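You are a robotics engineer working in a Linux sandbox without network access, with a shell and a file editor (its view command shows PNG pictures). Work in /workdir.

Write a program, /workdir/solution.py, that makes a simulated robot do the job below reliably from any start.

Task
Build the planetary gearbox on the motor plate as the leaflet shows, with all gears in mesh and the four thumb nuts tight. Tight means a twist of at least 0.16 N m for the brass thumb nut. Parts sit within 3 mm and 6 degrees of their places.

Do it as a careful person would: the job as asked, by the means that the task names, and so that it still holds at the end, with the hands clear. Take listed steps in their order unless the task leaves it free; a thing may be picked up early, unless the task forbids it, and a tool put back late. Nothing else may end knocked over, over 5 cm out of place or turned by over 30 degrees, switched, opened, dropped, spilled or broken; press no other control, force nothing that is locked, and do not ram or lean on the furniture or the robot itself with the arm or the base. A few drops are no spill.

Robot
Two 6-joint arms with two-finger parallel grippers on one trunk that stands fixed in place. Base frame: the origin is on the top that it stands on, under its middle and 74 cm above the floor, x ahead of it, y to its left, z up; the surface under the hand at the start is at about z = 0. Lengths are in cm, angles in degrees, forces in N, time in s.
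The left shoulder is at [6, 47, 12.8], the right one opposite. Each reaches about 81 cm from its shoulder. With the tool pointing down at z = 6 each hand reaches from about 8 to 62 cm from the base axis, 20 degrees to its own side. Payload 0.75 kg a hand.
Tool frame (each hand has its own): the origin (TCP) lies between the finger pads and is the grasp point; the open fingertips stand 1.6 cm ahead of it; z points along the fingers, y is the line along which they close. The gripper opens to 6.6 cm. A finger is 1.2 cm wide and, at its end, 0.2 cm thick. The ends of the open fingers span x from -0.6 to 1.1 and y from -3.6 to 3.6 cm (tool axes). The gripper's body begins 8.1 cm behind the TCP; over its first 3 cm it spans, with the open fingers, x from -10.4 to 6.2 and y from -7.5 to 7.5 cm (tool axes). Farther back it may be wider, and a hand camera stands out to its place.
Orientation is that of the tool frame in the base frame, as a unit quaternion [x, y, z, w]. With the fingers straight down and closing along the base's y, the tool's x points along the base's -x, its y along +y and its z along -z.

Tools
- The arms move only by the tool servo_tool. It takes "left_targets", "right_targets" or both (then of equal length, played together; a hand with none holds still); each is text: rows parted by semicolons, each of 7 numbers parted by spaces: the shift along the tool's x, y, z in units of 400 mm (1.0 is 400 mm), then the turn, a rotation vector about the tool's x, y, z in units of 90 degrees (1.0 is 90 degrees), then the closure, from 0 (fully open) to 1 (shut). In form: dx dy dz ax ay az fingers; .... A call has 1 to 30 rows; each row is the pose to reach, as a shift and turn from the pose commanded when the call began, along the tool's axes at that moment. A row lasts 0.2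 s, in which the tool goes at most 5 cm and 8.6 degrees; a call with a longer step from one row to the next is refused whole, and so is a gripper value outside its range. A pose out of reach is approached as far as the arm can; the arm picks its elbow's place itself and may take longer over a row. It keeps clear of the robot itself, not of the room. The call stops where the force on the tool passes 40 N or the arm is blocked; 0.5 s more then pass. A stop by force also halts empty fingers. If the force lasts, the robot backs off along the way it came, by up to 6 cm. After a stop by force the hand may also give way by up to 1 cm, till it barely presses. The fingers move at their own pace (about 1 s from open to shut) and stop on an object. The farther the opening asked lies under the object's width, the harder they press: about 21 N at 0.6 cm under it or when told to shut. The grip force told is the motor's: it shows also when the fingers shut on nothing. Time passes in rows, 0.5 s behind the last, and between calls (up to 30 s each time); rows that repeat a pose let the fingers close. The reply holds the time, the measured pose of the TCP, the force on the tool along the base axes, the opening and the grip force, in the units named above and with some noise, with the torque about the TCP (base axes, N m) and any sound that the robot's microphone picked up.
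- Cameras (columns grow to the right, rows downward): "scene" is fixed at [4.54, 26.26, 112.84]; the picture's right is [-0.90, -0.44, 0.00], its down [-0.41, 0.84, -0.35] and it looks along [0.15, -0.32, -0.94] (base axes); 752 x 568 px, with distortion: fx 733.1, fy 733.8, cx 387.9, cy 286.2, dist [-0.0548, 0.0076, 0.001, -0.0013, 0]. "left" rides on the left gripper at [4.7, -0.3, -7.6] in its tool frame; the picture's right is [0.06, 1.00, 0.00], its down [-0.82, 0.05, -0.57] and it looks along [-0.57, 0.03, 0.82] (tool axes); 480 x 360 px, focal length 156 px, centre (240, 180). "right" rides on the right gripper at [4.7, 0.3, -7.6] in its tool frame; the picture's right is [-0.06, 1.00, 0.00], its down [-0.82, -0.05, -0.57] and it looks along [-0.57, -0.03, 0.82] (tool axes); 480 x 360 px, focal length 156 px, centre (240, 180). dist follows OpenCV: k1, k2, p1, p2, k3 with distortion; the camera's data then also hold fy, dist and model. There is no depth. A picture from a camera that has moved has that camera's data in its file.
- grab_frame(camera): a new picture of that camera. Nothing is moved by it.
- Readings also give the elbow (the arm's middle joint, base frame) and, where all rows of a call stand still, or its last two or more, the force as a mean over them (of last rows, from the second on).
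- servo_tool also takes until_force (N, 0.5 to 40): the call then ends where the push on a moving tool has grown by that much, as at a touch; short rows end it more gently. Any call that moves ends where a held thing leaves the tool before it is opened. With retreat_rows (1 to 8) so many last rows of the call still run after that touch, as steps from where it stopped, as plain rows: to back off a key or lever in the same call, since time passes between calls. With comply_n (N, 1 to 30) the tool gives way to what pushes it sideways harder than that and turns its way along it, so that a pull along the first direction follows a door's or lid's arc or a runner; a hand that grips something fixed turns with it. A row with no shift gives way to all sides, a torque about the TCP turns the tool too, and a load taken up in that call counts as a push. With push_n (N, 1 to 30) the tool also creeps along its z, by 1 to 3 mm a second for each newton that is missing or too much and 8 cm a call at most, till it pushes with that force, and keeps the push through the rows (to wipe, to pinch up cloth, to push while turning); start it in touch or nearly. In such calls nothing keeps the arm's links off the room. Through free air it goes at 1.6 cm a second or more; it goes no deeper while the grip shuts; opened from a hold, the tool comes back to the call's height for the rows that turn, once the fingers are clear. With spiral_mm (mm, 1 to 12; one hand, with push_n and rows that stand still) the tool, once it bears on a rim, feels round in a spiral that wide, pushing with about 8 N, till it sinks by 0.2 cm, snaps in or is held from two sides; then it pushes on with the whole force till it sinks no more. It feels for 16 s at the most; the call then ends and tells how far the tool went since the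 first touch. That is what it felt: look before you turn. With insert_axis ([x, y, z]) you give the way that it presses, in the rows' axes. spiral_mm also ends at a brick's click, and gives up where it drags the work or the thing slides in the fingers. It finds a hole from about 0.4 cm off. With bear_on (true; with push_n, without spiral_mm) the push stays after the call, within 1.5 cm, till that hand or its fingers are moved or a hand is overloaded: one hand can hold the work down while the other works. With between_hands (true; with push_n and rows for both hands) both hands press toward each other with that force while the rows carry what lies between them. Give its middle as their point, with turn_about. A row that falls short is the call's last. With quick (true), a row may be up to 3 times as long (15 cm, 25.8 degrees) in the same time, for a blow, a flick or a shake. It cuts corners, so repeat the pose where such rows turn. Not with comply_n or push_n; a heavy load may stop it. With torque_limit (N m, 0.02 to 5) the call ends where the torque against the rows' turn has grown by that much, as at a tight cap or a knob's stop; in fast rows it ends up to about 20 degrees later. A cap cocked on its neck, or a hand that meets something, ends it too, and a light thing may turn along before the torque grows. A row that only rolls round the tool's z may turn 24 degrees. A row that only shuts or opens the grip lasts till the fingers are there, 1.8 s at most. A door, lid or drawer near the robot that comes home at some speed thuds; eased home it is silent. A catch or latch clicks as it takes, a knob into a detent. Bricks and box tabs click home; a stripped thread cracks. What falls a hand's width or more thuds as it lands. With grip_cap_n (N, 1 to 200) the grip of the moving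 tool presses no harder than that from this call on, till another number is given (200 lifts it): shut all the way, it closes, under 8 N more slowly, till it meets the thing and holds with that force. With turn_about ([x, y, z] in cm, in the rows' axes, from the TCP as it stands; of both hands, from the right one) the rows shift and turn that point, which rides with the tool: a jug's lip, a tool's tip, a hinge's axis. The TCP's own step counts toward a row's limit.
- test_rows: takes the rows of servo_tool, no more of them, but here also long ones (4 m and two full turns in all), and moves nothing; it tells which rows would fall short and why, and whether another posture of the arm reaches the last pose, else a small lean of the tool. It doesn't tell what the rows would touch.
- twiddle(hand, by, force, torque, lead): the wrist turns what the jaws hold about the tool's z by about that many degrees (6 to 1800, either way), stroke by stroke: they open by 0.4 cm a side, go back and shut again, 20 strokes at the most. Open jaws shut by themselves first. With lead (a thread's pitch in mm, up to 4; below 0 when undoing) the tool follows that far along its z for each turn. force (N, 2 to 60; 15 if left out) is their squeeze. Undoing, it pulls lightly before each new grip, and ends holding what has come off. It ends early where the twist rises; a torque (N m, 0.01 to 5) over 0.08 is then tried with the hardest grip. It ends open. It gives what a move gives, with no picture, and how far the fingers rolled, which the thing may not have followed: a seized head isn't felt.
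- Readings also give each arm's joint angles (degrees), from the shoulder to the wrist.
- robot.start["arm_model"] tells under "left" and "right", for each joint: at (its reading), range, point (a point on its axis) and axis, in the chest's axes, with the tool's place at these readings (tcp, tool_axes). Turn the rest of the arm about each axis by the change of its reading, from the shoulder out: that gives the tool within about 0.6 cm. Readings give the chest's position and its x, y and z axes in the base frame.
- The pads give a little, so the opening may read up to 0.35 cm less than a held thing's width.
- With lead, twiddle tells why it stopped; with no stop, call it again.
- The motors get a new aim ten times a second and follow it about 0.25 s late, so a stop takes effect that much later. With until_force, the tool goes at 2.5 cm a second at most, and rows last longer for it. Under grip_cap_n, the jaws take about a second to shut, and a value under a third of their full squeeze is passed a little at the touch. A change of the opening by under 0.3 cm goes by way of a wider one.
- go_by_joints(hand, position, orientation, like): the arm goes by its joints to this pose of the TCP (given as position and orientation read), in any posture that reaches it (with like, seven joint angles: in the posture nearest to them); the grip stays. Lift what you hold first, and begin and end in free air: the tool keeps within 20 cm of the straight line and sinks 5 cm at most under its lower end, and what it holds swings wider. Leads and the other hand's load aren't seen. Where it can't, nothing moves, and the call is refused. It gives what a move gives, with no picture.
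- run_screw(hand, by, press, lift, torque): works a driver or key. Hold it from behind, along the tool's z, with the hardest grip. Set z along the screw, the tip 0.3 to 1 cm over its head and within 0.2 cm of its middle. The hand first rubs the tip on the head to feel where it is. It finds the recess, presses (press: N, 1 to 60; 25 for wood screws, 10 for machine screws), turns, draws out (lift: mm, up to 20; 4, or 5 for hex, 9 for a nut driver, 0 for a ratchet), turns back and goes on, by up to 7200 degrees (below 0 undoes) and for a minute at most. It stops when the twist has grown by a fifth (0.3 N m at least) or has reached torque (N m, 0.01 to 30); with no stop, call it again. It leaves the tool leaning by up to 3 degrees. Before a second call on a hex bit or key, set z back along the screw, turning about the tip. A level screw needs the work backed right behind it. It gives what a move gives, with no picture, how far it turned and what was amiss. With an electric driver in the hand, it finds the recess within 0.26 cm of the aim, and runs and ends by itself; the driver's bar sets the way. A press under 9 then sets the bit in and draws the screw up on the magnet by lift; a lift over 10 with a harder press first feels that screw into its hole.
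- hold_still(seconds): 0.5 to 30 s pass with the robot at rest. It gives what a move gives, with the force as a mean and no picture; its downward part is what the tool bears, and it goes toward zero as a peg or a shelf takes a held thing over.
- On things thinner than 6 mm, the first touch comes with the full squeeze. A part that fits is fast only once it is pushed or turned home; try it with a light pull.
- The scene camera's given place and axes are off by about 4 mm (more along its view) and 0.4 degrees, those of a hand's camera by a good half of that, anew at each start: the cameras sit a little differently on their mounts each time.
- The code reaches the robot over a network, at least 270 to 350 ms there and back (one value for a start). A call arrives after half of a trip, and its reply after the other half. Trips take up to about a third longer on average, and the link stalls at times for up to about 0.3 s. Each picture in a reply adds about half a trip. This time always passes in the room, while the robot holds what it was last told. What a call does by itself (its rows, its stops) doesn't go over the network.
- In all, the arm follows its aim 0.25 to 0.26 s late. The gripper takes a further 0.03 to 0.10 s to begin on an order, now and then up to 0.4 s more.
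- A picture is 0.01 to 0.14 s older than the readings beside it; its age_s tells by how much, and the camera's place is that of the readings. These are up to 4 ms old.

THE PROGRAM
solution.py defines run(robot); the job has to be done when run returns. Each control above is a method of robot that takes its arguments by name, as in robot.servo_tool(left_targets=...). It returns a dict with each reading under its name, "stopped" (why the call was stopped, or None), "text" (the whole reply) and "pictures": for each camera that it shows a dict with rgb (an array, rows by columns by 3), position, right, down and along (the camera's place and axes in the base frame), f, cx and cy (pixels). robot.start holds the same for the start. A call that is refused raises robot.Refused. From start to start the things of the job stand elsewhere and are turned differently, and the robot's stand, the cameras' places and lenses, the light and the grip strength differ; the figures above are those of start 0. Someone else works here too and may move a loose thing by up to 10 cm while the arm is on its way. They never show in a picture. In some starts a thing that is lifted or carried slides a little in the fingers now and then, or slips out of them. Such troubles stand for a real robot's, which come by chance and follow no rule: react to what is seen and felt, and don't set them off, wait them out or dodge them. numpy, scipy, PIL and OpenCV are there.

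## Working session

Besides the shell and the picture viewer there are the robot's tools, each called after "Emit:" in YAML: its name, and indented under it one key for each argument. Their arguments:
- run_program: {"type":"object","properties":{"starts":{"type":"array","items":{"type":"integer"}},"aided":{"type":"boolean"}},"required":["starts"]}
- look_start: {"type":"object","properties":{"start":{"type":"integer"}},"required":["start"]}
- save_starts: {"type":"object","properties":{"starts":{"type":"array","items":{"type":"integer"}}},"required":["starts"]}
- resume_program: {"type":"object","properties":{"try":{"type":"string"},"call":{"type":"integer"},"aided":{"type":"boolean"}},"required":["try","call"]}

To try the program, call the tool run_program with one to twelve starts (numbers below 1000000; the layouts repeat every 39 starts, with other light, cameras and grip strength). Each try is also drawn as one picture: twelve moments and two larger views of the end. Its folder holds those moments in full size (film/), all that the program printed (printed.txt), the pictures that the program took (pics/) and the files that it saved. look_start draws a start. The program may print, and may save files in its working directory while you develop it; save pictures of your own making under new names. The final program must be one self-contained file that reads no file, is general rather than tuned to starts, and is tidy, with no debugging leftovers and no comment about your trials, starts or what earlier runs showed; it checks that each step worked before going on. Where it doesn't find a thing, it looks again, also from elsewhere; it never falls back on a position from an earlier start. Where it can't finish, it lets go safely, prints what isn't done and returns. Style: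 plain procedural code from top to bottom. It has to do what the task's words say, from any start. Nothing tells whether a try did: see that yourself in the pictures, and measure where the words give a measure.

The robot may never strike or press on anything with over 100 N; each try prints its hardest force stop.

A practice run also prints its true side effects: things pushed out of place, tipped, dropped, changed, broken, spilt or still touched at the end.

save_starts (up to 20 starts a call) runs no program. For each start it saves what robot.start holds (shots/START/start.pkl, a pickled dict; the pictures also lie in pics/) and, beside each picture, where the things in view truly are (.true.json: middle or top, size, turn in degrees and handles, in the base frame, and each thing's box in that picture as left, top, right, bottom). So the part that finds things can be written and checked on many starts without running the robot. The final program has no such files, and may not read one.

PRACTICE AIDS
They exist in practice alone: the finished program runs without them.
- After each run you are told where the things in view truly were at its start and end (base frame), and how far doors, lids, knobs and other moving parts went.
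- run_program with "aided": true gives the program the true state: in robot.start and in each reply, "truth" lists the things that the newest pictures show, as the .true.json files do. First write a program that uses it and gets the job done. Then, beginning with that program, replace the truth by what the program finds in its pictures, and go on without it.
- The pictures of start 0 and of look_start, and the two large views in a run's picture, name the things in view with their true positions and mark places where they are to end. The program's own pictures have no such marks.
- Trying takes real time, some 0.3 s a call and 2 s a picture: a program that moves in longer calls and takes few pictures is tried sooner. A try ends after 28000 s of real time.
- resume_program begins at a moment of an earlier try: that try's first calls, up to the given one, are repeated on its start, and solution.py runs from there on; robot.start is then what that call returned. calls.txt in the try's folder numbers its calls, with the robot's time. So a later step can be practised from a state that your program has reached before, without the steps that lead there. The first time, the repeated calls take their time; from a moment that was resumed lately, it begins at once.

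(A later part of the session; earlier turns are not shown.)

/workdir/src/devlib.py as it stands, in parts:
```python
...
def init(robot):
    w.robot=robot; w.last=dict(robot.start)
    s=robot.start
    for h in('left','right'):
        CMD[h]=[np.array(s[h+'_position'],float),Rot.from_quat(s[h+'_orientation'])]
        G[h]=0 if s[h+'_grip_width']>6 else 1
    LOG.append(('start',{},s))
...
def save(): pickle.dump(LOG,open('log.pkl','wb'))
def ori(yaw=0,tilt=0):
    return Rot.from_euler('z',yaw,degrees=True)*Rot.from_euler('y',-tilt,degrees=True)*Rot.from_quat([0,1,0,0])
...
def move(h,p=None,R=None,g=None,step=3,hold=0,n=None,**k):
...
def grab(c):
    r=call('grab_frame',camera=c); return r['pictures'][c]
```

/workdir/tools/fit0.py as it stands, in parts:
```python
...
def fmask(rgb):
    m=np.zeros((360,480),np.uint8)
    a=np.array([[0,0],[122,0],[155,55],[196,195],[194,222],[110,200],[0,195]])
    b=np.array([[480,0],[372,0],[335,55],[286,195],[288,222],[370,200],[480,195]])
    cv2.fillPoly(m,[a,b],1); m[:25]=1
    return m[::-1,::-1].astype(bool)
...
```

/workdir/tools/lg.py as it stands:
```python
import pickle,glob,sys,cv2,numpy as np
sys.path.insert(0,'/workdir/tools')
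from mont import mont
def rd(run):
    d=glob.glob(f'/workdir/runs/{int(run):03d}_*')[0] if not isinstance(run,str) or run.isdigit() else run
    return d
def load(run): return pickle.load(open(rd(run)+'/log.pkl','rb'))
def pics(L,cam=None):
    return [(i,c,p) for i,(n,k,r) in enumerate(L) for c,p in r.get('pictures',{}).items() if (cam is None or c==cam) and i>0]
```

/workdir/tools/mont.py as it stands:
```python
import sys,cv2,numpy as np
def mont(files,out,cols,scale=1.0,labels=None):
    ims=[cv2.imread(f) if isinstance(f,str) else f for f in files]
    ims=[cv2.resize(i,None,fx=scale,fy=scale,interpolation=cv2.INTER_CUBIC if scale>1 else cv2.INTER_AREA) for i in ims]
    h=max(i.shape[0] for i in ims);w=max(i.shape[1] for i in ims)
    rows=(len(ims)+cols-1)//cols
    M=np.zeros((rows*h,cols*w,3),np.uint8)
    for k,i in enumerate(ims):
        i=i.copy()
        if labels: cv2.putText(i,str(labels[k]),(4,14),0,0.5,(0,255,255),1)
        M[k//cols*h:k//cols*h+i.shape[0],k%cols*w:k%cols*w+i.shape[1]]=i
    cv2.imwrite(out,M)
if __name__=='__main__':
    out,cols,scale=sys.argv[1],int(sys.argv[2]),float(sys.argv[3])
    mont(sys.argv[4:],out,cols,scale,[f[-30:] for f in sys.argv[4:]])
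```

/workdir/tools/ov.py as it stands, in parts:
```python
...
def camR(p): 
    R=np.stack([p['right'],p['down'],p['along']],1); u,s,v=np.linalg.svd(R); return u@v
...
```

View /workdir/view/a.png

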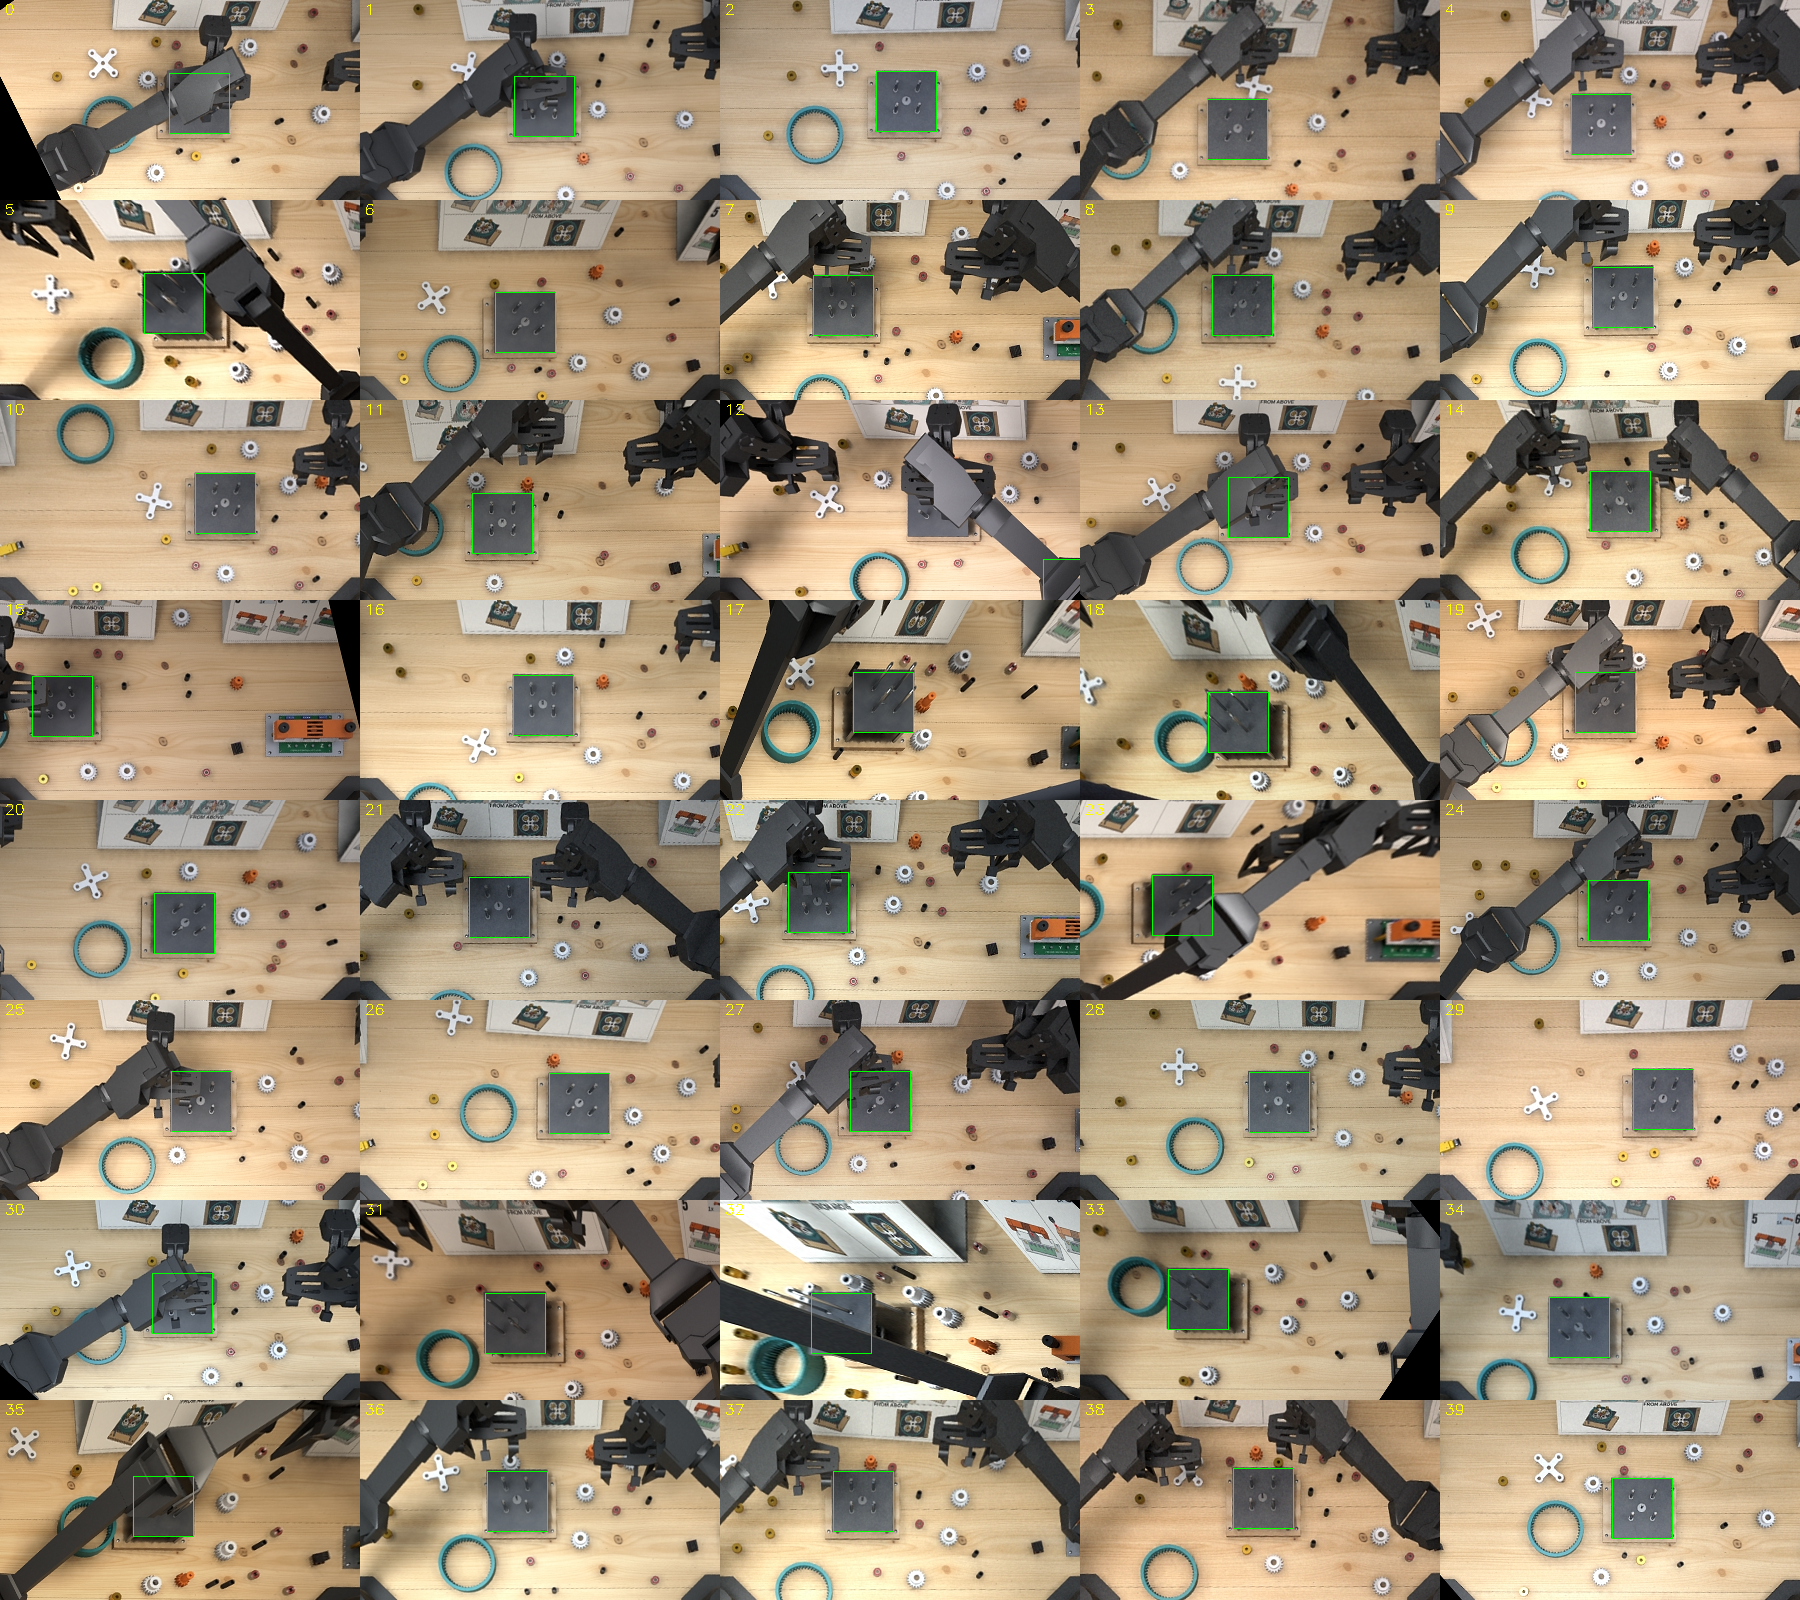

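```bash
cd /workdir; cat > exp/e2.py <<'E'
def run(robot):
    init(robot)
    rng=np.random.default_rng(1)
    try:
        move('left',[30,47,30],ori(0))
        move('right',[30,-47,30],ori(0))
        grab('scene')
        C=np.array([34.5,-0.7,0])
        for h,sg in(('right',-1),('left',1)):
            move(h,[30,sg*25,20],ori(0))
            az=-sg*57
            A=C+[-3,sg*5,15]
            for d,y,t in(([0,0,3],0,0),([0,0,-1.5],0,0),([3,0,0],0,0),([-3,0,0],0,0),([0,3,0],0,0),([0,-3,0],0,0),([0,0,0],15,0),([0,0,0],-15,0),([0,0,0],0,10),([0,0,0],0,-10)):
                move(h,A+d,ori(-sg*30+y,t)); move(h,A,ori(-sg*30),hold=2); grab(h)
            for k in range(30):
                yaw=az+rng.uniform(-80,80)
                tilt=rng.uniform(-10,25)
                back=rng.uniform(0,6)+max(tilt,0)*.25+(rng.uniform(0,10) if k%3==0 else 0)
                p=C+[-back*np.cos(np.radians(yaw)),-back*np.sin(np.radians(yaw)),rng.uniform(14.5,20)]
                sh=np.array([6,sg*47,12.8]); R=ori(yaw,tilt)*Rot.from_euler('x',rng.uniform(-12,12),degrees=True)
                if np.linalg.norm(p-20*R.apply([0,0,1])-sh)>59.5: continue
                move(h,p,R,hold=2); grab(h)
            move(h,[25,sg*15,20],ori(az))
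            for p,yaw,tilt in(([18,sg*15,10],-sg*42,0),([34,sg*22,10],-sg*90,0),([34,sg*30,20],-sg*90,0),([44,sg*20,14],-sg*110,0),([22,sg*25,18],-sg*60,10),([20,sg*5,16],-sg*20,0)):
                move(h,p,ori(yaw,tilt),hold=2); grab(h)
            move(h,[25,sg*25,20],ori(0))
            for g in (0,.2,.4,.6,.8,1):
                move(h,g=g); grab(h)
            move(h,[30,sg*47,30],ori(0),g=0)
    finally: save()
E
cat src/devlib.py exp/e2.py > solution.py
```

```text
(no output)
```

Emit:
run_program:
  starts: [2,16,14,38]
  aided: true

```text
start 2: the program ran to its end; ended at 303 s after 219 calls; force stops 0; side effects: none; picture: runs/007_start2/film.png
truly, at the start (base frame, cm): sun gear middle [34.2, -29.5, 1.7], turned 80.0 degrees; planet bearing middle [27.5, -16.0, 0.6], turned -174.0 degrees; planet gear middle [10.2, 0.9, 1.2], turned 71.0 degrees; pin spacer middle [32.7, -20.0, 1.3], turned -85.0 degrees; planet bearing middle [21.1, 0.8, 0.6], turned 140.0 degrees; planet gear middle [47.2, -29.8, 1.2], turned -169.0 degrees; pin spacer middle [21.0, -28.7, 1.3], turned -6.0 degrees; planet bearing middle [12.1, -20.8, 0.6], turned 116.0 degrees; planet gear middle [12.2, -10.7, 1.2], turned 61.0 degrees; pin spacer middle [29.7, -35.8, 1.3], turned -178.0 degrees; planet bearing middle [49.1, 6.5, 0.6], turned -75.0 degrees; planet gear middle [42.5, -18.3, 1.2], turned 152.0 degrees; pin spacer middle [14.6, -24.8, 1.3], turned -14.0 degrees; ring gear middle [26.3, 22.9, 1.2], turned -89.0 degrees; cross brace middle [43.5, 16.7, 0.5], turned -178.0 degrees; brass thumb nut middle [59.1, 27.5, 0.9], turned -176.0 degrees
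truly, at the end (base frame, cm): sun gear middle [34.2, -29.5, 1.7], turned 80.0 degrees; planet bearing middle [27.5, -16.0, 0.6], turned -174.0 degrees; planet gear middle [10.2, 0.9, 1.2], turned 71.0 degrees; pin spacer middle [32.7, -20.0, 1.3], turned -85.0 degrees; planet bearing middle [21.1, 0.8, 0.6], turned 140.0 degrees; planet gear middle [47.2, -29.8, 1.2], turned -169.0 degrees; pin spacer middle [21.0, -28.7, 1.3], turned -6.0 degrees; planet bearing middle [12.1, -20.8, 0.6], turned 116.0 degrees; planet gear middle [12.2, -10.7, 1.2], turned 61.0 degrees; pin spacer middle [29.7, -35.8, 1.3], turned -178.0 degrees; planet bearing middle [49.1, 6.5, 0.6], turned -75.0 degrees; planet gear middle [42.5, -18.3, 1.2], turned 152.0 degrees; pin spacer middle [14.6, -24.8, 1.3], turned -14.0 degrees; ring gear middle [26.3, 22.9, 1.2], turned -89.0 degrees; cross brace middle [43.5, 16.7, 0.5], turned -178.0 degrees; brass thumb nut middle [59.1, 27.5, 0.9], turned -176.0 degrees
 -0.04] w 6.6 0.1 None {}
187  left t 262.5 cmd [35.65  2.39 17.57] err [ 0.06  0.02 -0.42] [ 1.  -0.4  0. ] F [-4.3, 6.7, -2.1] T [-0.09, -0.08, 0.01] w 6.6 0.1 None {}
189  left t 265.4 cmd [29.89 11.37 19.11] err [ 0.14 -0.08 -0.96] [1.5 0.1 0. ] F [1.4, -3.4, 0.7] T [0.06, 0.06, 0.02] w 6.6 0.0 None {}
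191  left t 267.8 cmd [32.95  5.23 15.88] err [-0.05  0.24 -0.44] [ 1.  -0.6  0.1] F [-3.0, 3.8, -2.8] T [-0.1, -0.12, 0.0] w 6.6 0.0 None {}
193  left t 270.2 cmd [25. 15. 20.] err [ 0.31 -0.18 -0.68] [ 1.1 -0.3 -0.1] F [2.2, -3.5, 0.6] T [-0.07, -0.07, -0.02] w 6.6 0.0 None {}
194  left t 272.5 cmd [18. 15. 10.] err [ 0.35  0.16 -0.04] [ 0.5 -0.7 -0.3] F [0.8, -1.4, 2.2] T [0.11, 0.0, 0.0] w 6.6 0.0 None {}
196  left t 275.4 cmd [34. 22. 10.] err [-0.2   0.36 -0.18] [ 0.4 -0.2  0.3] F [-2.5, 2.5, -1.0] T [-0.02, -0.11, 0.0] w 6.6 0.1 None {}
198  left t 278.1 cmd [34. 30. 20.] err [-0.08  0.06 -0.76] [ 0.7  0.6 -0. ] F [-0.2, -0.6, -2.9] T [-0.08, -0.11, 0.05] w 6.6 0.0 None {}
200  left t 281.1 cmd [44. 20. 14.] err [-0.01  0.25 -0.13] [0.7 0.  0.3] F [-2.7, 3.7, -1.0] T [-0.08, -0.09, -0.02] w 6.6 0.0 None {}
202  left t 284.4 cmd [22. 25. 18.] err [ 0.21  0.1  -0.25] [ 0.8 -0.3 -0.4] F [2.1, -3.5, 0.6] T [0.09, 0.05, 0.01] w 6.6 0.0 None {}
204  left t 287.5 cmd [20.  5. 16.] err [ 0.13  0.34 -0.53] [ 1.  -0.7 -0. ] F [-2.0, 4.3, -1.4] T [-0.09, -0.07, -0.01] w 6.6 0.1 None {}
206  left t 290.4 cmd [25. 25. 20.] err [ 0.14 -0.37 -0.31] [ 0.3 -0.5 -0.1] F [1.7, -2.1, 0.7] T [-0.12, -0.03, 0.01] w 6.6 0.0 None {}
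207  left t 291.4 cmd [25. 25. 20.] err [ 0.12 -0.34 -0.33] [ 0.3 -0.3 -0.1] F [1.0, -2.7, 0.7] T [-0.1, -0.06, 0.04] w 6.6 0.0 None {}
209  left t 293.1 cmd [25. 25. 20.] err [ 0.05 -0.22 -0.35] [ 0.7 -0.2 -0.1] F [1.5, -2.9, 0.6] T [0.08, 0.08, 0.01] w 5.3 0.0 None {}
211  left t 294.8 cmd [25. 25. 20.] err [ 0.04 -0.21 -0.36] [ 0.7 -0.2 -0.1] F [1.2, -2.6, 1.3] T [0.1, 0.07, 0.04] w 4.0 0.1 None {}
213  left t 296.7 cmd [25. 25. 20.] err [ 0.03 -0.19 -0.37] [ 0.7 -0.2 -0.2] F [1.8, -2.6, -0.2] T [-0.04, -0.01, 0.04] w 2.6 0.1 None {}
215  left t 298.3 cmd [25. 25. 20.] err [ 0.02 -0.17 -0.38] [ 0.7 -0.2 -0.2] F [2.1, -2.2, 0.2] T [-0.04, -0.02, -0.01] w 1.3 0.0 None {}
217  left t 300.1 cmd [25. 25. 20.] err [ 0.04 -0.13 -0.4 ] [ 0.7 -0.2 -0.2] F [1.2, -1.6, 0.8] T [0.02, -0.01, 0.02] w 0.0 25.3 None {}
219  left t 303.2 cmd [30. 47. 30.] err [-0.3  -0.17 -0.25] [ 0.  -0.2  0.1] F [-1.2, 1.0, -2.7] T [0.01, -0.12, -0.02] w 6.6 0.0 None {}

start 16: the program ran to its end; ended at 324 s after 219 calls; force stops 0; side effects: none; picture: runs/007_start16/film.png
truly, at the start (base frame, cm): sun gear middle [41.2, -15.3, 1.7], turned -149.0 degrees; planet bearing middle [28.3, -28.0, 0.6], turned 140.0 degrees; planet gear middle [15.8, -35.9, 1.2], turned -78.0 degrees; pin spacer middle [32.5, -24.7, 1.3], turned 100.0 degrees; planet bearing middle [50.1, -35.1, 0.6], turned 115.0 degrees; planet gear middle [11.3, -2.2, 1.2], turned 77.0 degrees; pin spacer middle [51.1, -15.1, 1.3], turned -59.0 degrees; planet bearing middle [31.0, -44.5, 0.6], turned 24.0 degrees; planet gear middle [47.8, -5.5, 1.2], turned -155.0 degrees; pin spacer middle [49.5, -30.8, 1.3], turned -18.0 degrees; planet bearing middle [6.6, -18.0, 0.6], turned -11.0 degrees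; planet gear middle [22.3, -12.8, 1.2], turned -37.0 degrees; pin spacer middle [37.8, -40.9, 1.3], turned -18.0 degrees; ring gear middle [7.6, 28.7, 1.2], turned 12.0 degrees; cross brace middle [24.7, 16.5, 0.5], turned 66.0 degrees; brass thumb nut middle [16.4, 6.2, 0.9], turned 66.0 degrees
truly, at the end (base frame, cm): sun gear middle [41.2, -15.3, 1.7], turned -149.0 degrees; planet bearing middle [28.3, -28.0, 0.6], turned 140.0 degrees; planet gear middle [15.8, -35.9, 1.2], turned -78.0 degrees; pin spacer middle [32.5, -24.7, 1.3], turned 100.0 degrees; planet bearing middle [50.1, -35.1, 0.6], turned 115.0 degrees; planet gear middle [11.3, -2.2, 1.2], turned 77.0 degrees; pin spacer middle [51.1, -15.1, 1.3], turned -59.0 degrees; planet bearing middle [31.0, -44.5, 0.6], turned 24.0 degrees; planet gear middle [47.8, -5.5, 1.2], turned -155.0 degrees; pin spacer middle [49.5, -30.8, 1.3], turned -18.0 degrees; planet bearing middle [6.6, -18.0, 0.6], turned -11.0 degrees; planet gear middle [22.3, -12.8, 1.2], turned -37.0 degrees; pin spacer middle [37.8, -40.9, 1.3], turned -18.0 degrees; ring gear middle [7.6, 28.7, 1.2], turned 12.0 degrees; cross brace middle [24.7, 16.5, 0.5], turned 66.0 degrees; brass thumb nut middle [16.4, 6.2, 0.9], turned 66.0 degrees
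w 6.6 0.1 None {}
187  left t 279.8 cmd [35.65  2.39 17.57] err [ 0.05  0.13 -0.43] [ 0.8 -0.4  0. ] F [-4.6, 5.6, -2.7] T [-0.03, -0.09, 0.04] w 6.6 0.1 None {}
189  left t 282.9 cmd [29.89 11.37 19.11] err [ 0.21  0.   -0.89] [ 1.5 -0.   0. ] F [1.8, -3.9, 0.5] T [0.04, 0.05, 0.03] w 6.6 0.1 None {}
191  left t 285.4 cmd [32.95  5.23 15.88] err [ 0.05  0.38 -0.39] [ 1.  -0.6 -0. ] F [-2.9, 4.4, -1.3] T [-0.1, -0.07, -0.02] w 6.6 0.0 None {}
193  left t 288.0 cmd [25. 15. 20.] err [ 0.44 -0.33 -0.5 ] [ 0.9 -0.5  0. ] F [2.4, -3.5, 0.0] T [-0.05, -0.05, 0.01] w 6.6 0.0 None {}
194  left t 290.3 cmd [18. 15. 10.] err [ 0.27  0.05 -0.24] [ 0.8 -0.5  0.3] F [1.3, -2.0, 1.1] T [0.09, 0.06, 0.03] w 6.6 0.1 None {}
196  left t 293.5 cmd [34. 22. 10.] err [-0.02  0.13 -0.09] [ 0.6 -0.2  0.2] F [-2.5, 1.9, -1.1] T [-0.08, -0.08, 0.02] w 6.6 0.1 None {}
198  left t 296.4 cmd [34. 30. 20.] err [-0.12  0.02 -0.44] [ 1.3  0.6 -0.2] F [0.8, -0.8, -1.9] T [0.01, -0.1, -0.01] w 6.6 0.0 None {}
200  left t 299.5 cmd [44. 20. 14.] err [ 0.24  0.17 -0.1 ] [ 0.7 -0.2  0.5] F [-3.9, 2.6, -1.5] T [-0.09, -0.04, 0.0] w 6.6 0.0 None {}
202  left t 303.0 cmd [22. 25. 18.] err [ 0.38 -0.12 -0.22] [ 0.6 -0.4  0.1] F [1.2, -2.1, 0.8] T [0.0, 0.03, 0.02] w 6.6 0.0 None {}
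204  left t 306.3 cmd [20.  5. 16.] err [ 0.26  0.07 -0.39] [ 0.8 -0.6  0.1] F [-1.3, 3.8, -0.6] T [-0.05, -0.1, 0.0] w 6.6 0.1 None {}
206  left t 309.5 cmd [25. 25. 20.] err [ 0.28 -0.29 -0.27] [ 0.5 -0.6  0. ] F [0.9, -3.4, 0.6] T [-0.03, -0.04, -0.01] w 6.6 0.0 None {}
207  left t 310.6 cmd [25. 25. 20.] err [ 0.25 -0.25 -0.29] [ 0.6 -0.5 -0.1] F [1.5, -2.6, 1.0] T [-0.02, -0.11, -0.01] w 6.6 0.1 None {}
209  left t 312.6 cmd [25. 25. 20.] err [ 0.17 -0.15 -0.31] [ 0.8 -0.3 -0.1] F [0.9, -3.2, 1.1] T [0.02, -0.06, 0.02] w 5.29 0.0 None {}
211  left t 314.4 cmd [25. 25. 20.] err [ 0.14 -0.14 -0.31] [ 0.8 -0.2 -0.1] F [0.9, -1.5, 0.1] T [-0.02, -0.03, -0.02] w 4.0 0.0 None {}
213  left t 316.4 cmd [25. 25. 20.] err [ 0.15 -0.12 -0.31] [ 0.8 -0.2 -0.1] F [0.8, -1.2, 0.2] T [0.03, -0.05, 0.01] w 2.59 0.2 None {}
215  left t 318.3 cmd [25. 25. 20.] err [ 0.16 -0.1  -0.3 ] [ 0.7 -0.2 -0.2] F [1.0, -0.6, -0.6] T [-0.03, -0.07, -0.03] w 1.3 0.0 None {}
217  left t 320.3 cmd [25. 25. 20.] err [ 0.14 -0.1  -0.29] [ 0.7 -0.1 -0.2] F [1.5, -1.7, 0.7] T [-0.03, -0.05, 0.01] w 0.0 24.3 None {}
219  left t 323.6 cmd [30. 47. 30.] err [-0.06 -0.13 -0.11] [0.1 0.  0. ] F [-2.0, 0.2, -2.7] T [0.04, -0.05, 0.01] w 6.6 0.1 None {}

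start 14: the program ran to its end; ended at 294 s after 219 calls; force stops 0; side effects: none; picture: runs/007_start14/film.png
truly, at the start (base frame, cm): sun gear middle [29.4, -15.1, 1.7], turned -137.0 degrees; planet bearing middle [11.5, -29.6, 0.6], turned 154.0 degrees; planet gear middle [19.6, -17.9, 1.2], turned -122.0 degrees; pin spacer middle [16.8, -26.1, 1.3], turned -176.0 degrees; planet bearing middle [46.4, -33.4, 0.6], turned -105.0 degrees; planet gear middle [20.8, -35.8, 1.2], turned 98.0 degrees; pin spacer middle [28.8, -25.1, 1.3], turned 70.0 degrees; planet bearing middle [47.8, -20.1, 0.6], turned 147.0 degrees; planet gear middle [15.5, -2.8, 1.2], turned -134.0 degrees; pin spacer middle [44.9, -1.1, 1.3], turned -33.0 degrees; planet bearing middle [23.8, 4.6, 0.6], turned 99.0 degrees; planet gear middle [37.0, -15.1, 1.2], turned -104.0 degrees; pin spacer middle [31.7, -21.2, 1.3], turned 6.0 degrees; ring gear middle [21.0, 21.1, 1.2], turned 8.0 degrees; cross brace middle [40.8, 17.9, 0.5], turned -110.0 degrees; brass thumb nut middle [33.5, 28.5, 0.9], turned -101.0 degrees
truly, at the end (base frame, cm): sun gear middle [29.4, -15.1, 1.7], turned -137.0 degrees; planet bearing middle [11.5, -29.6, 0.6], turned 154.0 degrees; planet gear middle [19.6, -17.9, 1.2], turned -122.0 degrees; pin spacer middle [16.8, -26.1, 1.3], turned -176.0 degrees; planet bearing middle [46.4, -33.4, 0.6], turned -105.0 degrees; planet gear middle [20.8, -35.8, 1.2], turned 98.0 degrees; pin spacer middle [28.8, -25.1, 1.3], turned 70.0 degrees; planet bearing middle [47.8, -20.1, 0.6], turned 147.0 degrees; planet gear middle [15.5, -2.8, 1.2], turned -134.0 degrees; pin spacer middle [44.9, -1.1, 1.3], turned -33.0 degrees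; planet bearing middle [23.8, 4.6, 0.6], turned 99.0 degrees; planet gear middle [37.0, -15.1, 1.2], turned -104.0 degrees; pin spacer middle [31.7, -21.2, 1.3], turned 6.0 degrees; ring gear middle [21.0, 21.1, 1.2], turned 8.0 degrees; cross brace middle [40.8, 17.9, 0.5], turned -110.0 degrees; brass thumb nut middle [33.5, 28.5, 0.9], turned -101.0 degrees
 0.2 None {}
187  left t 255.1 cmd [35.65  2.39 17.57] err [-0.05  0.13  0.27] [ 0.2 -0.1  0.2] F [-4.5, 6.4, -3.3] T [-0.12, -0.09, -0.01] w 6.6 0.1 None {}
189  left t 257.9 cmd [29.89 11.37 19.11] err [-0.01 -0.03 -0.48] [0.7 0.2 0.1] F [1.7, -3.7, 1.1] T [0.1, 0.05, -0.01] w 6.6 0.1 None {}
191  left t 260.1 cmd [32.95  5.23 15.88] err [-0.22  0.19  0.07] [ 0.  -0.3  0.1] F [-1.9, 3.3, -0.2] T [-0.05, -0.06, -0.01] w 6.6 0.0 None {}
193  left t 262.3 cmd [25. 15. 20.] err [ 0.39 -0.2  -0.19] [-0.1 -0.5 -0.1] F [2.1, -3.8, 1.1] T [-0.1, -0.08, 0.0] w 6.6 0.1 None {}
194  left t 264.5 cmd [18. 15. 10.] err [ 0.12 -0.12  0.32] [-0.4 -0.5  0.1] F [1.1, -0.2, 1.3] T [0.08, 0.08, 0.01] w 6.6 0.0 None {}
196  left t 267.3 cmd [34. 22. 10.] err [-0.22  0.21  0.16] [-0.2  0.1 -0. ] F [-1.2, 1.0, 0.4] T [0.03, 0.04, 0.01] w 6.6 0.0 None {}
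198  left t 269.9 cmd [34. 30. 20.] err [-0.06  0.09 -0.65] [ 0.2  0.6 -0. ] F [0.5, -1.2, -2.2] T [-0.02, -0.11, -0.04] w 6.6 0.0 None {}
200  left t 272.8 cmd [44. 20. 14.] err [-0.1   0.27  0.13] [-0.4  0.2  0.2] F [-3.8, 3.0, -1.5] T [-0.09, -0.12, 0.01] w 6.6 0.1 None {}
202  left t 276.0 cmd [22. 25. 18.] err [-0.06 -0.04  0.03] [-0.4 -0.4  0.1] F [1.5, -2.2, 0.6] T [-0.09, -0.04, 0.02] w 6.6 0.1 None {}
204  left t 279.0 cmd [20.  5. 16.] err [0.05 0.08 0.19] [ 0.1 -0.7  0.1] F [-0.3, 3.9, -1.6] T [-0.09, -0.04, -0.05] w 6.6 0.1 None {}
206  left t 281.9 cmd [25. 25. 20.] err [ 0.12 -0.32  0.  ] [-0.3 -0.3 -0.1] F [2.2, -1.4, 1.5] T [-0.1, -0.09, -0.02] w 6.6 0.0 None {}
207  left t 282.8 cmd [25. 25. 20.] err [ 0.09 -0.29 -0.01] [-0.3 -0.3 -0.1] F [3.1, -2.9, 1.9] T [-0.03, -0.08, -0.03] w 6.6 0.0 None {}
209  left t 284.5 cmd [25. 25. 20.] err [ 0.07 -0.29 -0.02] [-0.3 -0.2 -0.2] F [1.9, -2.0, 0.7] T [0.01, -0.02, -0.01] w 5.3 0.0 None {}
211  left t 286.1 cmd [25. 25. 20.] err [ 0.11 -0.21 -0.03] [-0.5  0.  -0.2] F [1.8, -1.8, -0.3] T [-0.04, -0.14, 0.02] w 4.0 0.1 None {}
213  left t 287.7 cmd [25. 25. 20.] err [ 0.13 -0.16 -0.02] [-0.3 -0.1  0.3] F [2.4, -1.9, 0.5] T [-0.06, -0.05, 0.05] w 2.6 0.0 None {}
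215  left t 289.3 cmd [25. 25. 20.] err [ 0.08 -0.17 -0.02] [-0.5  0.   0.3] F [0.9, -1.2, -0.3] T [-0.06, -0.09, -0.02] w 1.3 0.2 None {}
217  left t 291.0 cmd [25. 25. 20.] err [ 0.09 -0.15 -0.02] [-0.3 -0.1  0.1] F [2.0, -1.5, -0.4] T [-0.06, -0.01, -0.01] w 0.0 22.3 None {}
219  left t 294.0 cmd [30. 47. 30.] err [-0.25  0.12 -0.33] [-1.   0.   0.2] F [-2.2, -0.2, -1.7] T [0.02, -0.12, 0.01] w 6.6 0.1 None {}

start 38: the program ran to its end; ended at 314 s after 219 calls; force stops 0; side effects: none; picture: runs/007_start38/film.png
truly, at the start (base frame, cm): sun gear middle [46.6, 1.8, 1.7], turned 81.0 degrees; planet bearing middle [40.9, -23.7, 0.6], turned -20.0 degrees; planet gear middle [25.6, -29.7, 1.2], turned 111.0 degrees; pin spacer middle [31.5, -16.1, 1.3], turned -107.0 degrees; planet bearing middle [44.7, 8.4, 0.6], turned 126.0 degrees; planet gear middle [12.9, -30.3, 1.2], turned 120.0 degrees; pin spacer middle [40.3, -19.3, 1.3], turned 76.0 degrees; planet bearing middle [20.4, -37.3, 0.6], turned 140.0 degrees; planet gear middle [18.7, -2.7, 1.2], turned -16.0 degrees; pin spacer middle [36.7, -12.1, 1.3], turned -109.0 degrees; planet bearing middle [45.4, -15.4, 0.6], turned 155.0 degrees; planet gear middle [32.9, -42.6, 1.2], turned 51.0 degrees; pin spacer middle [23.6, -12.7, 1.3], turned -126.0 degrees; ring gear middle [16.0, 23.8, 1.2], turned -25.0 degrees; cross brace middle [42.3, 19.1, 0.5], turned -47.0 degrees; brass thumb nut middle [22.1, 4.2, 0.9], turned -123.0 degrees
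truly, at the end (base frame, cm): sun gear middle [46.6, 1.8, 1.7], turned 81.0 degrees; planet bearing middle [40.9, -23.7, 0.6], turned -20.0 degrees; planet gear middle [25.6, -29.7, 1.2], turned 111.0 degrees; pin spacer middle [31.5, -16.1, 1.3], turned -107.0 degrees; planet bearing middle [44.7, 8.4, 0.6], turned 126.0 degrees; planet gear middle [12.9, -30.3, 1.2], turned 120.0 degrees; pin spacer middle [40.3, -19.3, 1.3], turned 76.0 degrees; planet bearing middle [20.4, -37.3, 0.6], turned 140.0 degrees; planet gear middle [18.7, -2.7, 1.2], turned -16.0 degrees; pin spacer middle [36.7, -12.1, 1.3], turned -109.0 degrees; planet bearing middle [45.4, -15.4, 0.6], turned 155.0 degrees; planet gear middle [32.9, -42.6, 1.2], turned 51.0 degrees; pin spacer middle [23.6, -12.7, 1.3], turned -126.0 degrees; ring gear middle [16.0, 23.8, 1.2], turned -25.0 degrees; cross brace middle [42.3, 19.1, 0.5], turned -47.0 degrees; brass thumb nut middle [22.1, 4.2, 0.9], turned -123.0 degrees
-0.02] w 6.6 0.0 None {}
187  left t 272.2 cmd [35.65  2.39 17.57] err [ 0.07 -0.08  0.1 ] [ 0.1 -0.2  0. ] F [-4.5, 6.2, -2.0] T [-0.06, -0.1, 0.01] w 6.6 0.1 None {}
189  left t 275.1 cmd [29.89 11.37 19.11] err [ 0.17 -0.03 -0.57] [ 0.7  0.5 -0.1] F [3.1, -3.8, -0.4] T [0.09, 0.05, 0.01] w 6.6 0.0 None {}
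191  left t 277.5 cmd [32.95  5.23 15.88] err [ 0.07  0.16 -0.01] [ 0.3 -0.3 -0.1] F [-2.7, 4.0, -1.3] T [-0.09, -0.06, -0.01] w 6.6 0.0 None {}
193  left t 279.9 cmd [25. 15. 20.] err [ 0.23 -0.15 -0.44] [ 0.3 -0.2 -0.1] F [2.1, -3.3, -0.1] T [-0.12, -0.04, 0.05] w 6.6 0.1 None {}
194  left t 282.2 cmd [18. 15. 10.] err [-0.04  0.08  0.07] [ 0.2 -0.2  0.1] F [1.3, -1.3, 0.5] T [0.09, 0.09, -0.01] w 6.6 0.1 None {}
196  left t 285.2 cmd [34. 22. 10.] err [-0.1   0.16  0.  ] [ 0.2 -0.2  0.2] F [-2.4, 3.2, -1.0] T [-0.03, -0.08, 0.02] w 6.6 0.1 None {}
198  left t 288.0 cmd [34. 30. 20.] err [-0.07  0.19 -0.49] [0.4 0.7 0.1] F [1.2, -1.0, -2.0] T [0.0, -0.12, 0.0] w 6.6 0.0 None {}
200  left t 291.0 cmd [44. 20. 14.] err [0.   0.04 0.15] [0.1 0.2 0.4] F [-3.9, 3.4, -0.7] T [-0.07, -0.12, -0.01] w 6.6 0.0 None {}
202  left t 294.5 cmd [22. 25. 18.] err [ 0.11 -0.08 -0.06] [ 0.2 -0.  -0.1] F [3.0, -2.2, 0.2] T [-0.02, 0.0, 0.0] w 6.6 0.1 None {}
204  left t 297.7 cmd [20.  5. 16.] err [-0.04  0.19  0.04] [ 0.4 -0.4 -0.2] F [-0.4, 2.4, 0.2] T [0.04, 0.04, 0.02] w 6.6 0.1 None {}
206  left t 300.8 cmd [25. 25. 20.] err [ 0.22 -0.31 -0.28] [ 0.1 -0.3 -0.1] F [1.7, -2.6, 0.0] T [-0.05, -0.09, -0.03] w 6.6 0.1 None {}
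207  left t 301.9 cmd [25. 25. 20.] err [ 0.19 -0.27 -0.31] [ 0.1 -0.3 -0.2] F [2.5, -2.2, 0.7] T [-0.07, -0.09, 0.01] w 6.6 0.0 None {}
209  left t 303.7 cmd [25. 25. 20.] err [ 0.21 -0.15 -0.32] [ 0.   0.  -0.2] F [0.7, -2.1, -0.5] T [-0.08, -0.18, -0.01] w 5.3 0.0 None {}
211  left t 305.4 cmd [25. 25. 20.] err [ 0.11 -0.1  -0.33] [ 0.2  0.2 -0.2] F [1.3, -0.1, -0.9] T [-0.09, -0.03, 0.03] w 4.0 0.1 None {}
213  left t 307.2 cmd [25. 25. 20.] err [ 0.12 -0.11 -0.32] [ 0.2  0.1 -0.1] F [1.5, -1.4, 0.7] T [0.04, 0.13, 0.02] w 2.6 0.0 None {}
215  left t 309.0 cmd [25. 25. 20.] err [ 0.11 -0.1  -0.32] [ 0.2  0.1 -0.1] F [1.3, -0.7, 0.1] T [-0.02, -0.05, -0.01] w 1.3 0.1 None {}
217  left t 310.7 cmd [25. 25. 20.] err [ 0.1  -0.1  -0.31] [ 0.2  0.1 -0.1] F [1.4, -1.2, 0.2] T [-0.02, -0.07, 0.0] w 0.0 21.9 None {}
219  left t 313.8 cmd [30. 47. 30.] err [-0.15 -0.1  -0.23] [-0.6  0.   0.1] F [-2.4, -0.2, -2.3] T [0.05, -0.1, 0.02] w 6.6 0.2 None {}
```

```bash
ls /workdir/runs
```

```text
002_start1
004_start2
005_start2
006_start2
007_start14
007_start16
007_start2
007_start38
```

```bash
cd /workdir; cat > tools/kin0.py <<'E'
import sys;sys.path.insert(0,'tools')
from lg import *;from fit0 import *
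np.set_printoptions(precision=2,suppress=True,linewidth=170)
def fk(am,q):
    R=np.eye(3);t=np.zeros(3);ax=[];pt=[]
    for k in(0,1,3,4,5,6):
        a=np.array(am['axis'][k]);a=a/np.linalg.norm(a);p=np.array(am['point'][k])+[0,0,12.8]
        ax.append(R@a);pt.append(R@p+t)
        Q=Rot.from_rotvec(a*np.radians(q[k]-am['at'][k])).as_matrix()
        t=R@(p-Q@p)+t;R=R@Q
    return np.array(ax),np.array(pt),R@(np.array(am['tcp'])+[0,0,12.8])+t
def collect(run):
    L=load(run);D={'left':[],'right':[]}
    C=np.array([34.5,-0.9,4.2])
    for h in D:
        corr=(np.eye(3),np.zeros(3))
        for i,c,p in pics(L,h):
            r=L[i-1][2]
            if r[h+'_grip_width']<6.5 or (abs(r[h+'_position'][1])>23 and r[h+'_position'][0]<27 and r[h+'_position'][2]>19): continue
            R0=camR(p);t0=p['position']-C
            R,t,info=fit(p['rgb'],corr[0]@R0,t0+corr[1],fmask(0))
            if not D[h]: corr=(R@R0.T,t-t0)
            ax,pt,tcp=fk(L[0][2]['arm_model'][h],r[h+'_joint angles'])
            D[h].append(dict(i=i,R0=R0,t0=t0+C,R=R,t=t,info=info,q=np.array(r[h+'_joint angles']),ax=ax,pt=pt,tcp=np.array(r[h+'_position']),fk=tcp,F=np.array(r[h+'_wrist_force']),T=np.array(r[h+'_wrist_torque']),Rt=Rot.from_quat(r[h+'_orientation']).as_matrix(),qprev=np.array(next(L[j][2][h+'_joint angles'] for j in range(i-2,-1,-1) if h+'_joint angles' in L[j][2]))))
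    return D
if __name__=='__main__':
    A={}
    for s in(2,16,14,38):
        D=collect(f'runs/007_start{s}');A[s]=D
        for h in D:
            print(s,h)
            for d in D[h][:10] if s in(2,14) else D[h][:2]:
                print(d['i'],np.degrees(Rot.from_matrix(d['R']@d['R0'].T).as_rotvec()),d['t']+[34.5,-.9,4.2]-d['t0'],d['info']['n'],round(d['info']['rms'],2),(d['q']-d['qprev']).round(0),d['fk']-d['tcp'])
    pickle.dump(A,open('kin.pkl','wb'))
E
python3 tools/kin0.py
```

```text
2 left
117 [ 0.99 -3.72  0.01] [ 0.52 -1.79 -1.66] 145 0.13 [ 0.  0.  0.  4.  0. -5.  0.] [-0.02 -0.03 -0.01]
120 [ 0.92 -3.67 -0.04] [ 0.55 -1.79 -1.67] 145 0.17 [ 0.  0.  0. -1.  0.  2.  0.] [0.03 0.01 0.05]
123 [ 0.9  -3.68 -0.1 ] [ 0.53 -1.77 -1.67] 138 0.16 [ 3. -2.  0.  6. -0. -2.  3.] [-0.01 -0.03  0.04]
126 [ 0.91 -3.77 -0.06] [ 0.53 -1.75 -1.67] 149 0.16 [-3.  2.  0. -5.  0.  2. -3.] [-0.01  0.03  0.04]
129 [ 0.92 -3.69 -0.08] [ 0.53 -1.76 -1.67] 144 0.17 [ 2.  4.  0. -8.  0.  3.  1.] [-0.01  0.02 -0.06]
132 [ 0.99 -3.75 -0.11] [ 0.52 -1.78 -1.67] 142 0.15 [-2. -5.  0. 10.  0. -4. -1.] [0.02 0.   0.04]
135 [ 0.96 -3.72 -0.11] [ 0.52 -1.77 -1.67] 142 0.15 [  0.  -0.   0.   0.   0.   0. -15.] [0.   0.02 0.06]
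138 [ 0.89 -3.76 -0.08] [ 0.53 -1.77 -1.66] 142 0.14 [ 0.  0.  0.  0. -0. -0. 15.] [-0.01 -0.01 -0.03]
141 [ 0.88 -3.68 -0.09] [ 0.57 -1.77 -1.65] 146 0.16 [ -2.   5.   0. -10.   5.  12.  -3.] [ 0.02 -0.03  0.01]
144 [ 0.95 -3.77 -0.07] [ 0.49 -1.81 -1.69] 141 0.17 [  2.  -6.   0.  12.  -4. -13.   1.] [-0.01  0.01 -0.03]
2 right
7 [ 0.66  0.7  -2.65] [ 0.81 -0.69 -1.66] 159 0.17 [ 0.  0.  0.  4.  0. -5. -0.] [ 0.03  0.02 -0.01]
10 [ 0.65  0.75 -2.65] [ 0.84 -0.69 -1.66] 155 0.16 [ 0.  0.  0. -1.  0.  2.  0.] [-0.02 -0.04 -0.04]
13 [ 0.72  0.68 -2.68] [ 0.83 -0.7  -1.7 ] 155 0.16 [ 3. -2.  0.  5.  0. -2.  2.] [-0.   -0.01  0.02]
16 [ 0.66  0.73 -2.66] [ 0.84 -0.69 -1.65] 156 0.16 [-3.  2.  0. -4.  0.  2. -3.] [ 0.05 -0.03 -0.02]
19 [ 0.65  0.75 -2.7 ] [ 0.85 -0.7  -1.64] 156 0.16 [-2. -4.  0.  9.  0. -4. -1.] [ 0.02 -0.01 -0.  ]
22 [ 0.77  0.73 -2.67] [ 0.83 -0.71 -1.67] 155 0.16 [ 2.  4.  0. -7.  0.  2.  2.] [ 0.   -0.02 -0.02]
25 [ 0.68  0.63 -2.65] [ 0.78 -0.69 -1.67] 156 0.17 [ 0.  0.  0. -0. -0.  0. 14.] [0.04 0.01 0.06]
28 [ 0.73  0.68 -2.65] [ 0.81 -0.71 -1.7 ] 155 0.17 [  0.   0.   0.  -0.  -0.   0. -14.] [-0.01  0.02  0.05]
31 [ 0.67  0.71 -2.68] [ 0.83 -0.67 -1.65] 156 0.17 [ -2.   5.   0. -10.   5.  12.  -3.] [-0.02  0.04 -0.03]
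34 [ 0.72  0.61 -2.67] [ 0.83 -0.7  -1.68] 156 0.15 [  2.  -6.   0.  11.  -4. -13.   1.] [-0.01  0.02 -0.  ]
16 left
117 [-1.78 -1.18  0.16] [ 0.74 -1.22 -1.47] 145 0.17 [ 0.  0.  0.  4.  0. -5.  0.] [0.   0.01 0.01]
120 [-1.8  -1.14  0.15] [ 0.75 -1.21 -1.48] 139 0.16 [ 0.  0.  0. -1.  0.  2.  0.] [ 0.03 -0.01  0.  ]
16 right
7 [1.07 1.68 0.38] [ 1.39 -1.2  -1.82] 153 0.19 [ 0.  0.  0.  5. -0. -5.  0.] [0.02 0.05 0.02]
10 [0.99 1.82 0.33] [ 1.42 -1.18 -1.81] 148 0.18 [ 0.  0.  0. -2.  0.  2.  0.] [-0.02  0.02  0.01]
14 left
117 [-1.81 -1.62  3.49] [ 0.02 -1.71 -1.68] 139 0.17 [ 0.  0.  0.  5.  0. -6.  0.] [ 0.01 -0.04 -0.  ]
120 [-1.79 -1.68  3.48] [ 0.03 -1.69 -1.68] 139 0.15 [ 0.  0.  0. -2.  0.  2.  0.] [ 0.   -0.   -0.03]
123 [-1.81 -1.68  3.45] [ 0.05 -1.68 -1.66] 135 0.18 [ 3. -2.  0.  6. -0. -2.  2.] [-0.02 -0.    0.01]
126 [-1.85 -1.68  3.45] [ 0.01 -1.7  -1.67] 139 0.16 [-3.  2.  0. -5.  0.  2. -3.] [ 0.01  0.04 -0.04]
129 [-1.81 -1.71  3.45] [ 0.01 -1.7  -1.66] 140 0.15 [ 2.  4.  0. -8.  0.  3.  2.] [-0.02 -0.01  0.  ]
132 [-1.83 -1.75  3.46] [ 0.02 -1.68 -1.68] 136 0.17 [-2. -5.  0. 10.  0. -4. -1.] [-0.02 -0.01 -0.05]
135 [-1.76 -1.68  3.44] [ 0.03 -1.7  -1.69] 135 0.16 [  0.   0.   0.  -0.  -0.   0. -14.] [ 0.01 -0.01  0.  ]
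138 [-1.81 -1.72  3.46] [ 0.03 -1.67 -1.69] 137 0.17 [ 0. -0.  0.  0.  0.  0. 14.] [0.   0.01 0.  ]
141 [-1.84 -1.67  3.46] [ 0.03 -1.69 -1.69] 141 0.15 [ -2.   5.   0. -10.   5.  13.  -3.] [ 0.03 -0.02  0.02]
144 [-1.82 -1.67  3.46] [ 0.07 -1.69 -1.7 ] 137 0.17 [  2.  -7.   0.  13.  -4. -14.   1.] [0.02 0.01 0.03]
14 right
7 [0.25 0.68 0.15] [ 0.29 -1.08 -1.6 ] 109 0.16 [ 0.  0.  0.  5.  0. -5.  0.] [ 0.02 -0.01 -0.01]
10 [0.53 1.   0.1 ] [ 0.44 -1.18 -1.53] 113 0.19 [ 0.  0.  0. -1.  0.  2.  0.] [ 0.   -0.01  0.01]
13 [ 0.47  4.26 -0.01] [ 1.44 -1.86 -0.85] 138 0.18 [ 3. -2.  0.  5.  0. -2.  2.] [ 0.02 -0.03 -0.04]
16 [0.49 0.65 0.15] [ 0.3  -1.11 -1.61] 109 0.17 [-4.  2.  0. -4.  0.  2. -3.] [ 0.01  0.   -0.  ]
19 [0.4  1.07 0.06] [ 0.46 -1.15 -1.51] 107 0.18 [-2. -5.  0.  9.  0. -4. -1.] [ 0.04 -0.04  0.03]
22 [0.35 1.02 0.17] [ 0.4  -1.14 -1.54] 109 0.18 [ 2.  4.  0. -8.  0.  3.  1.] [-0.02  0.04  0.02]
25 [0.36 0.73 0.16] [ 0.3  -1.09 -1.59] 108 0.18 [-0.  0.  0.  0.  0. -0. 14.] [0.03 0.02 0.05]
28 [0.4  0.81 0.18] [ 0.34 -1.14 -1.58] 109 0.19 [  0.   0.   0.   0.   0.   0. -15.] [0.03 0.02 0.  ]
31 [0.4  0.72 0.13] [ 0.32 -1.08 -1.62] 111 0.18 [ -2.   5.   0. -10.   5.  12.  -2.] [ 0.01 -0.02 -0.08]
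34 [0.43 4.39 0.01] [ 1.49 -1.86 -0.79] 135 0.19 [  2.  -6.   0.  10.  -4. -12.   1.] [0.01 0.02 0.04]
38 left
117 [-1.14  1.5   0.39] [ 1.29 -0.78 -1.7 ] 140 0.2 [ 0.  0.  0.  5.  0. -5.  0.] [ 0.02  0.04 -0.02]
120 [-1.2   1.49  0.43] [ 1.27 -0.78 -1.7 ] 136 0.17 [ 0.  0.  0. -2.  0.  3.  0.] [ 0.03 -0.03  0.01]
38 right
7 [-3.32 -0.98 -4.35] [ 1.48 -0.96 -1.54] 135 0.22 [ 0.  0.  0.  5.  0. -6. -0.] [-0.01 -0.02 -0.07]
10 [-3.34 -0.94 -4.28] [ 1.51 -0.96 -1.52] 138 0.23 [ 0.  0.  0. -2.  0.  2.  0.] [ 0.02  0.04 -0.  ]
```

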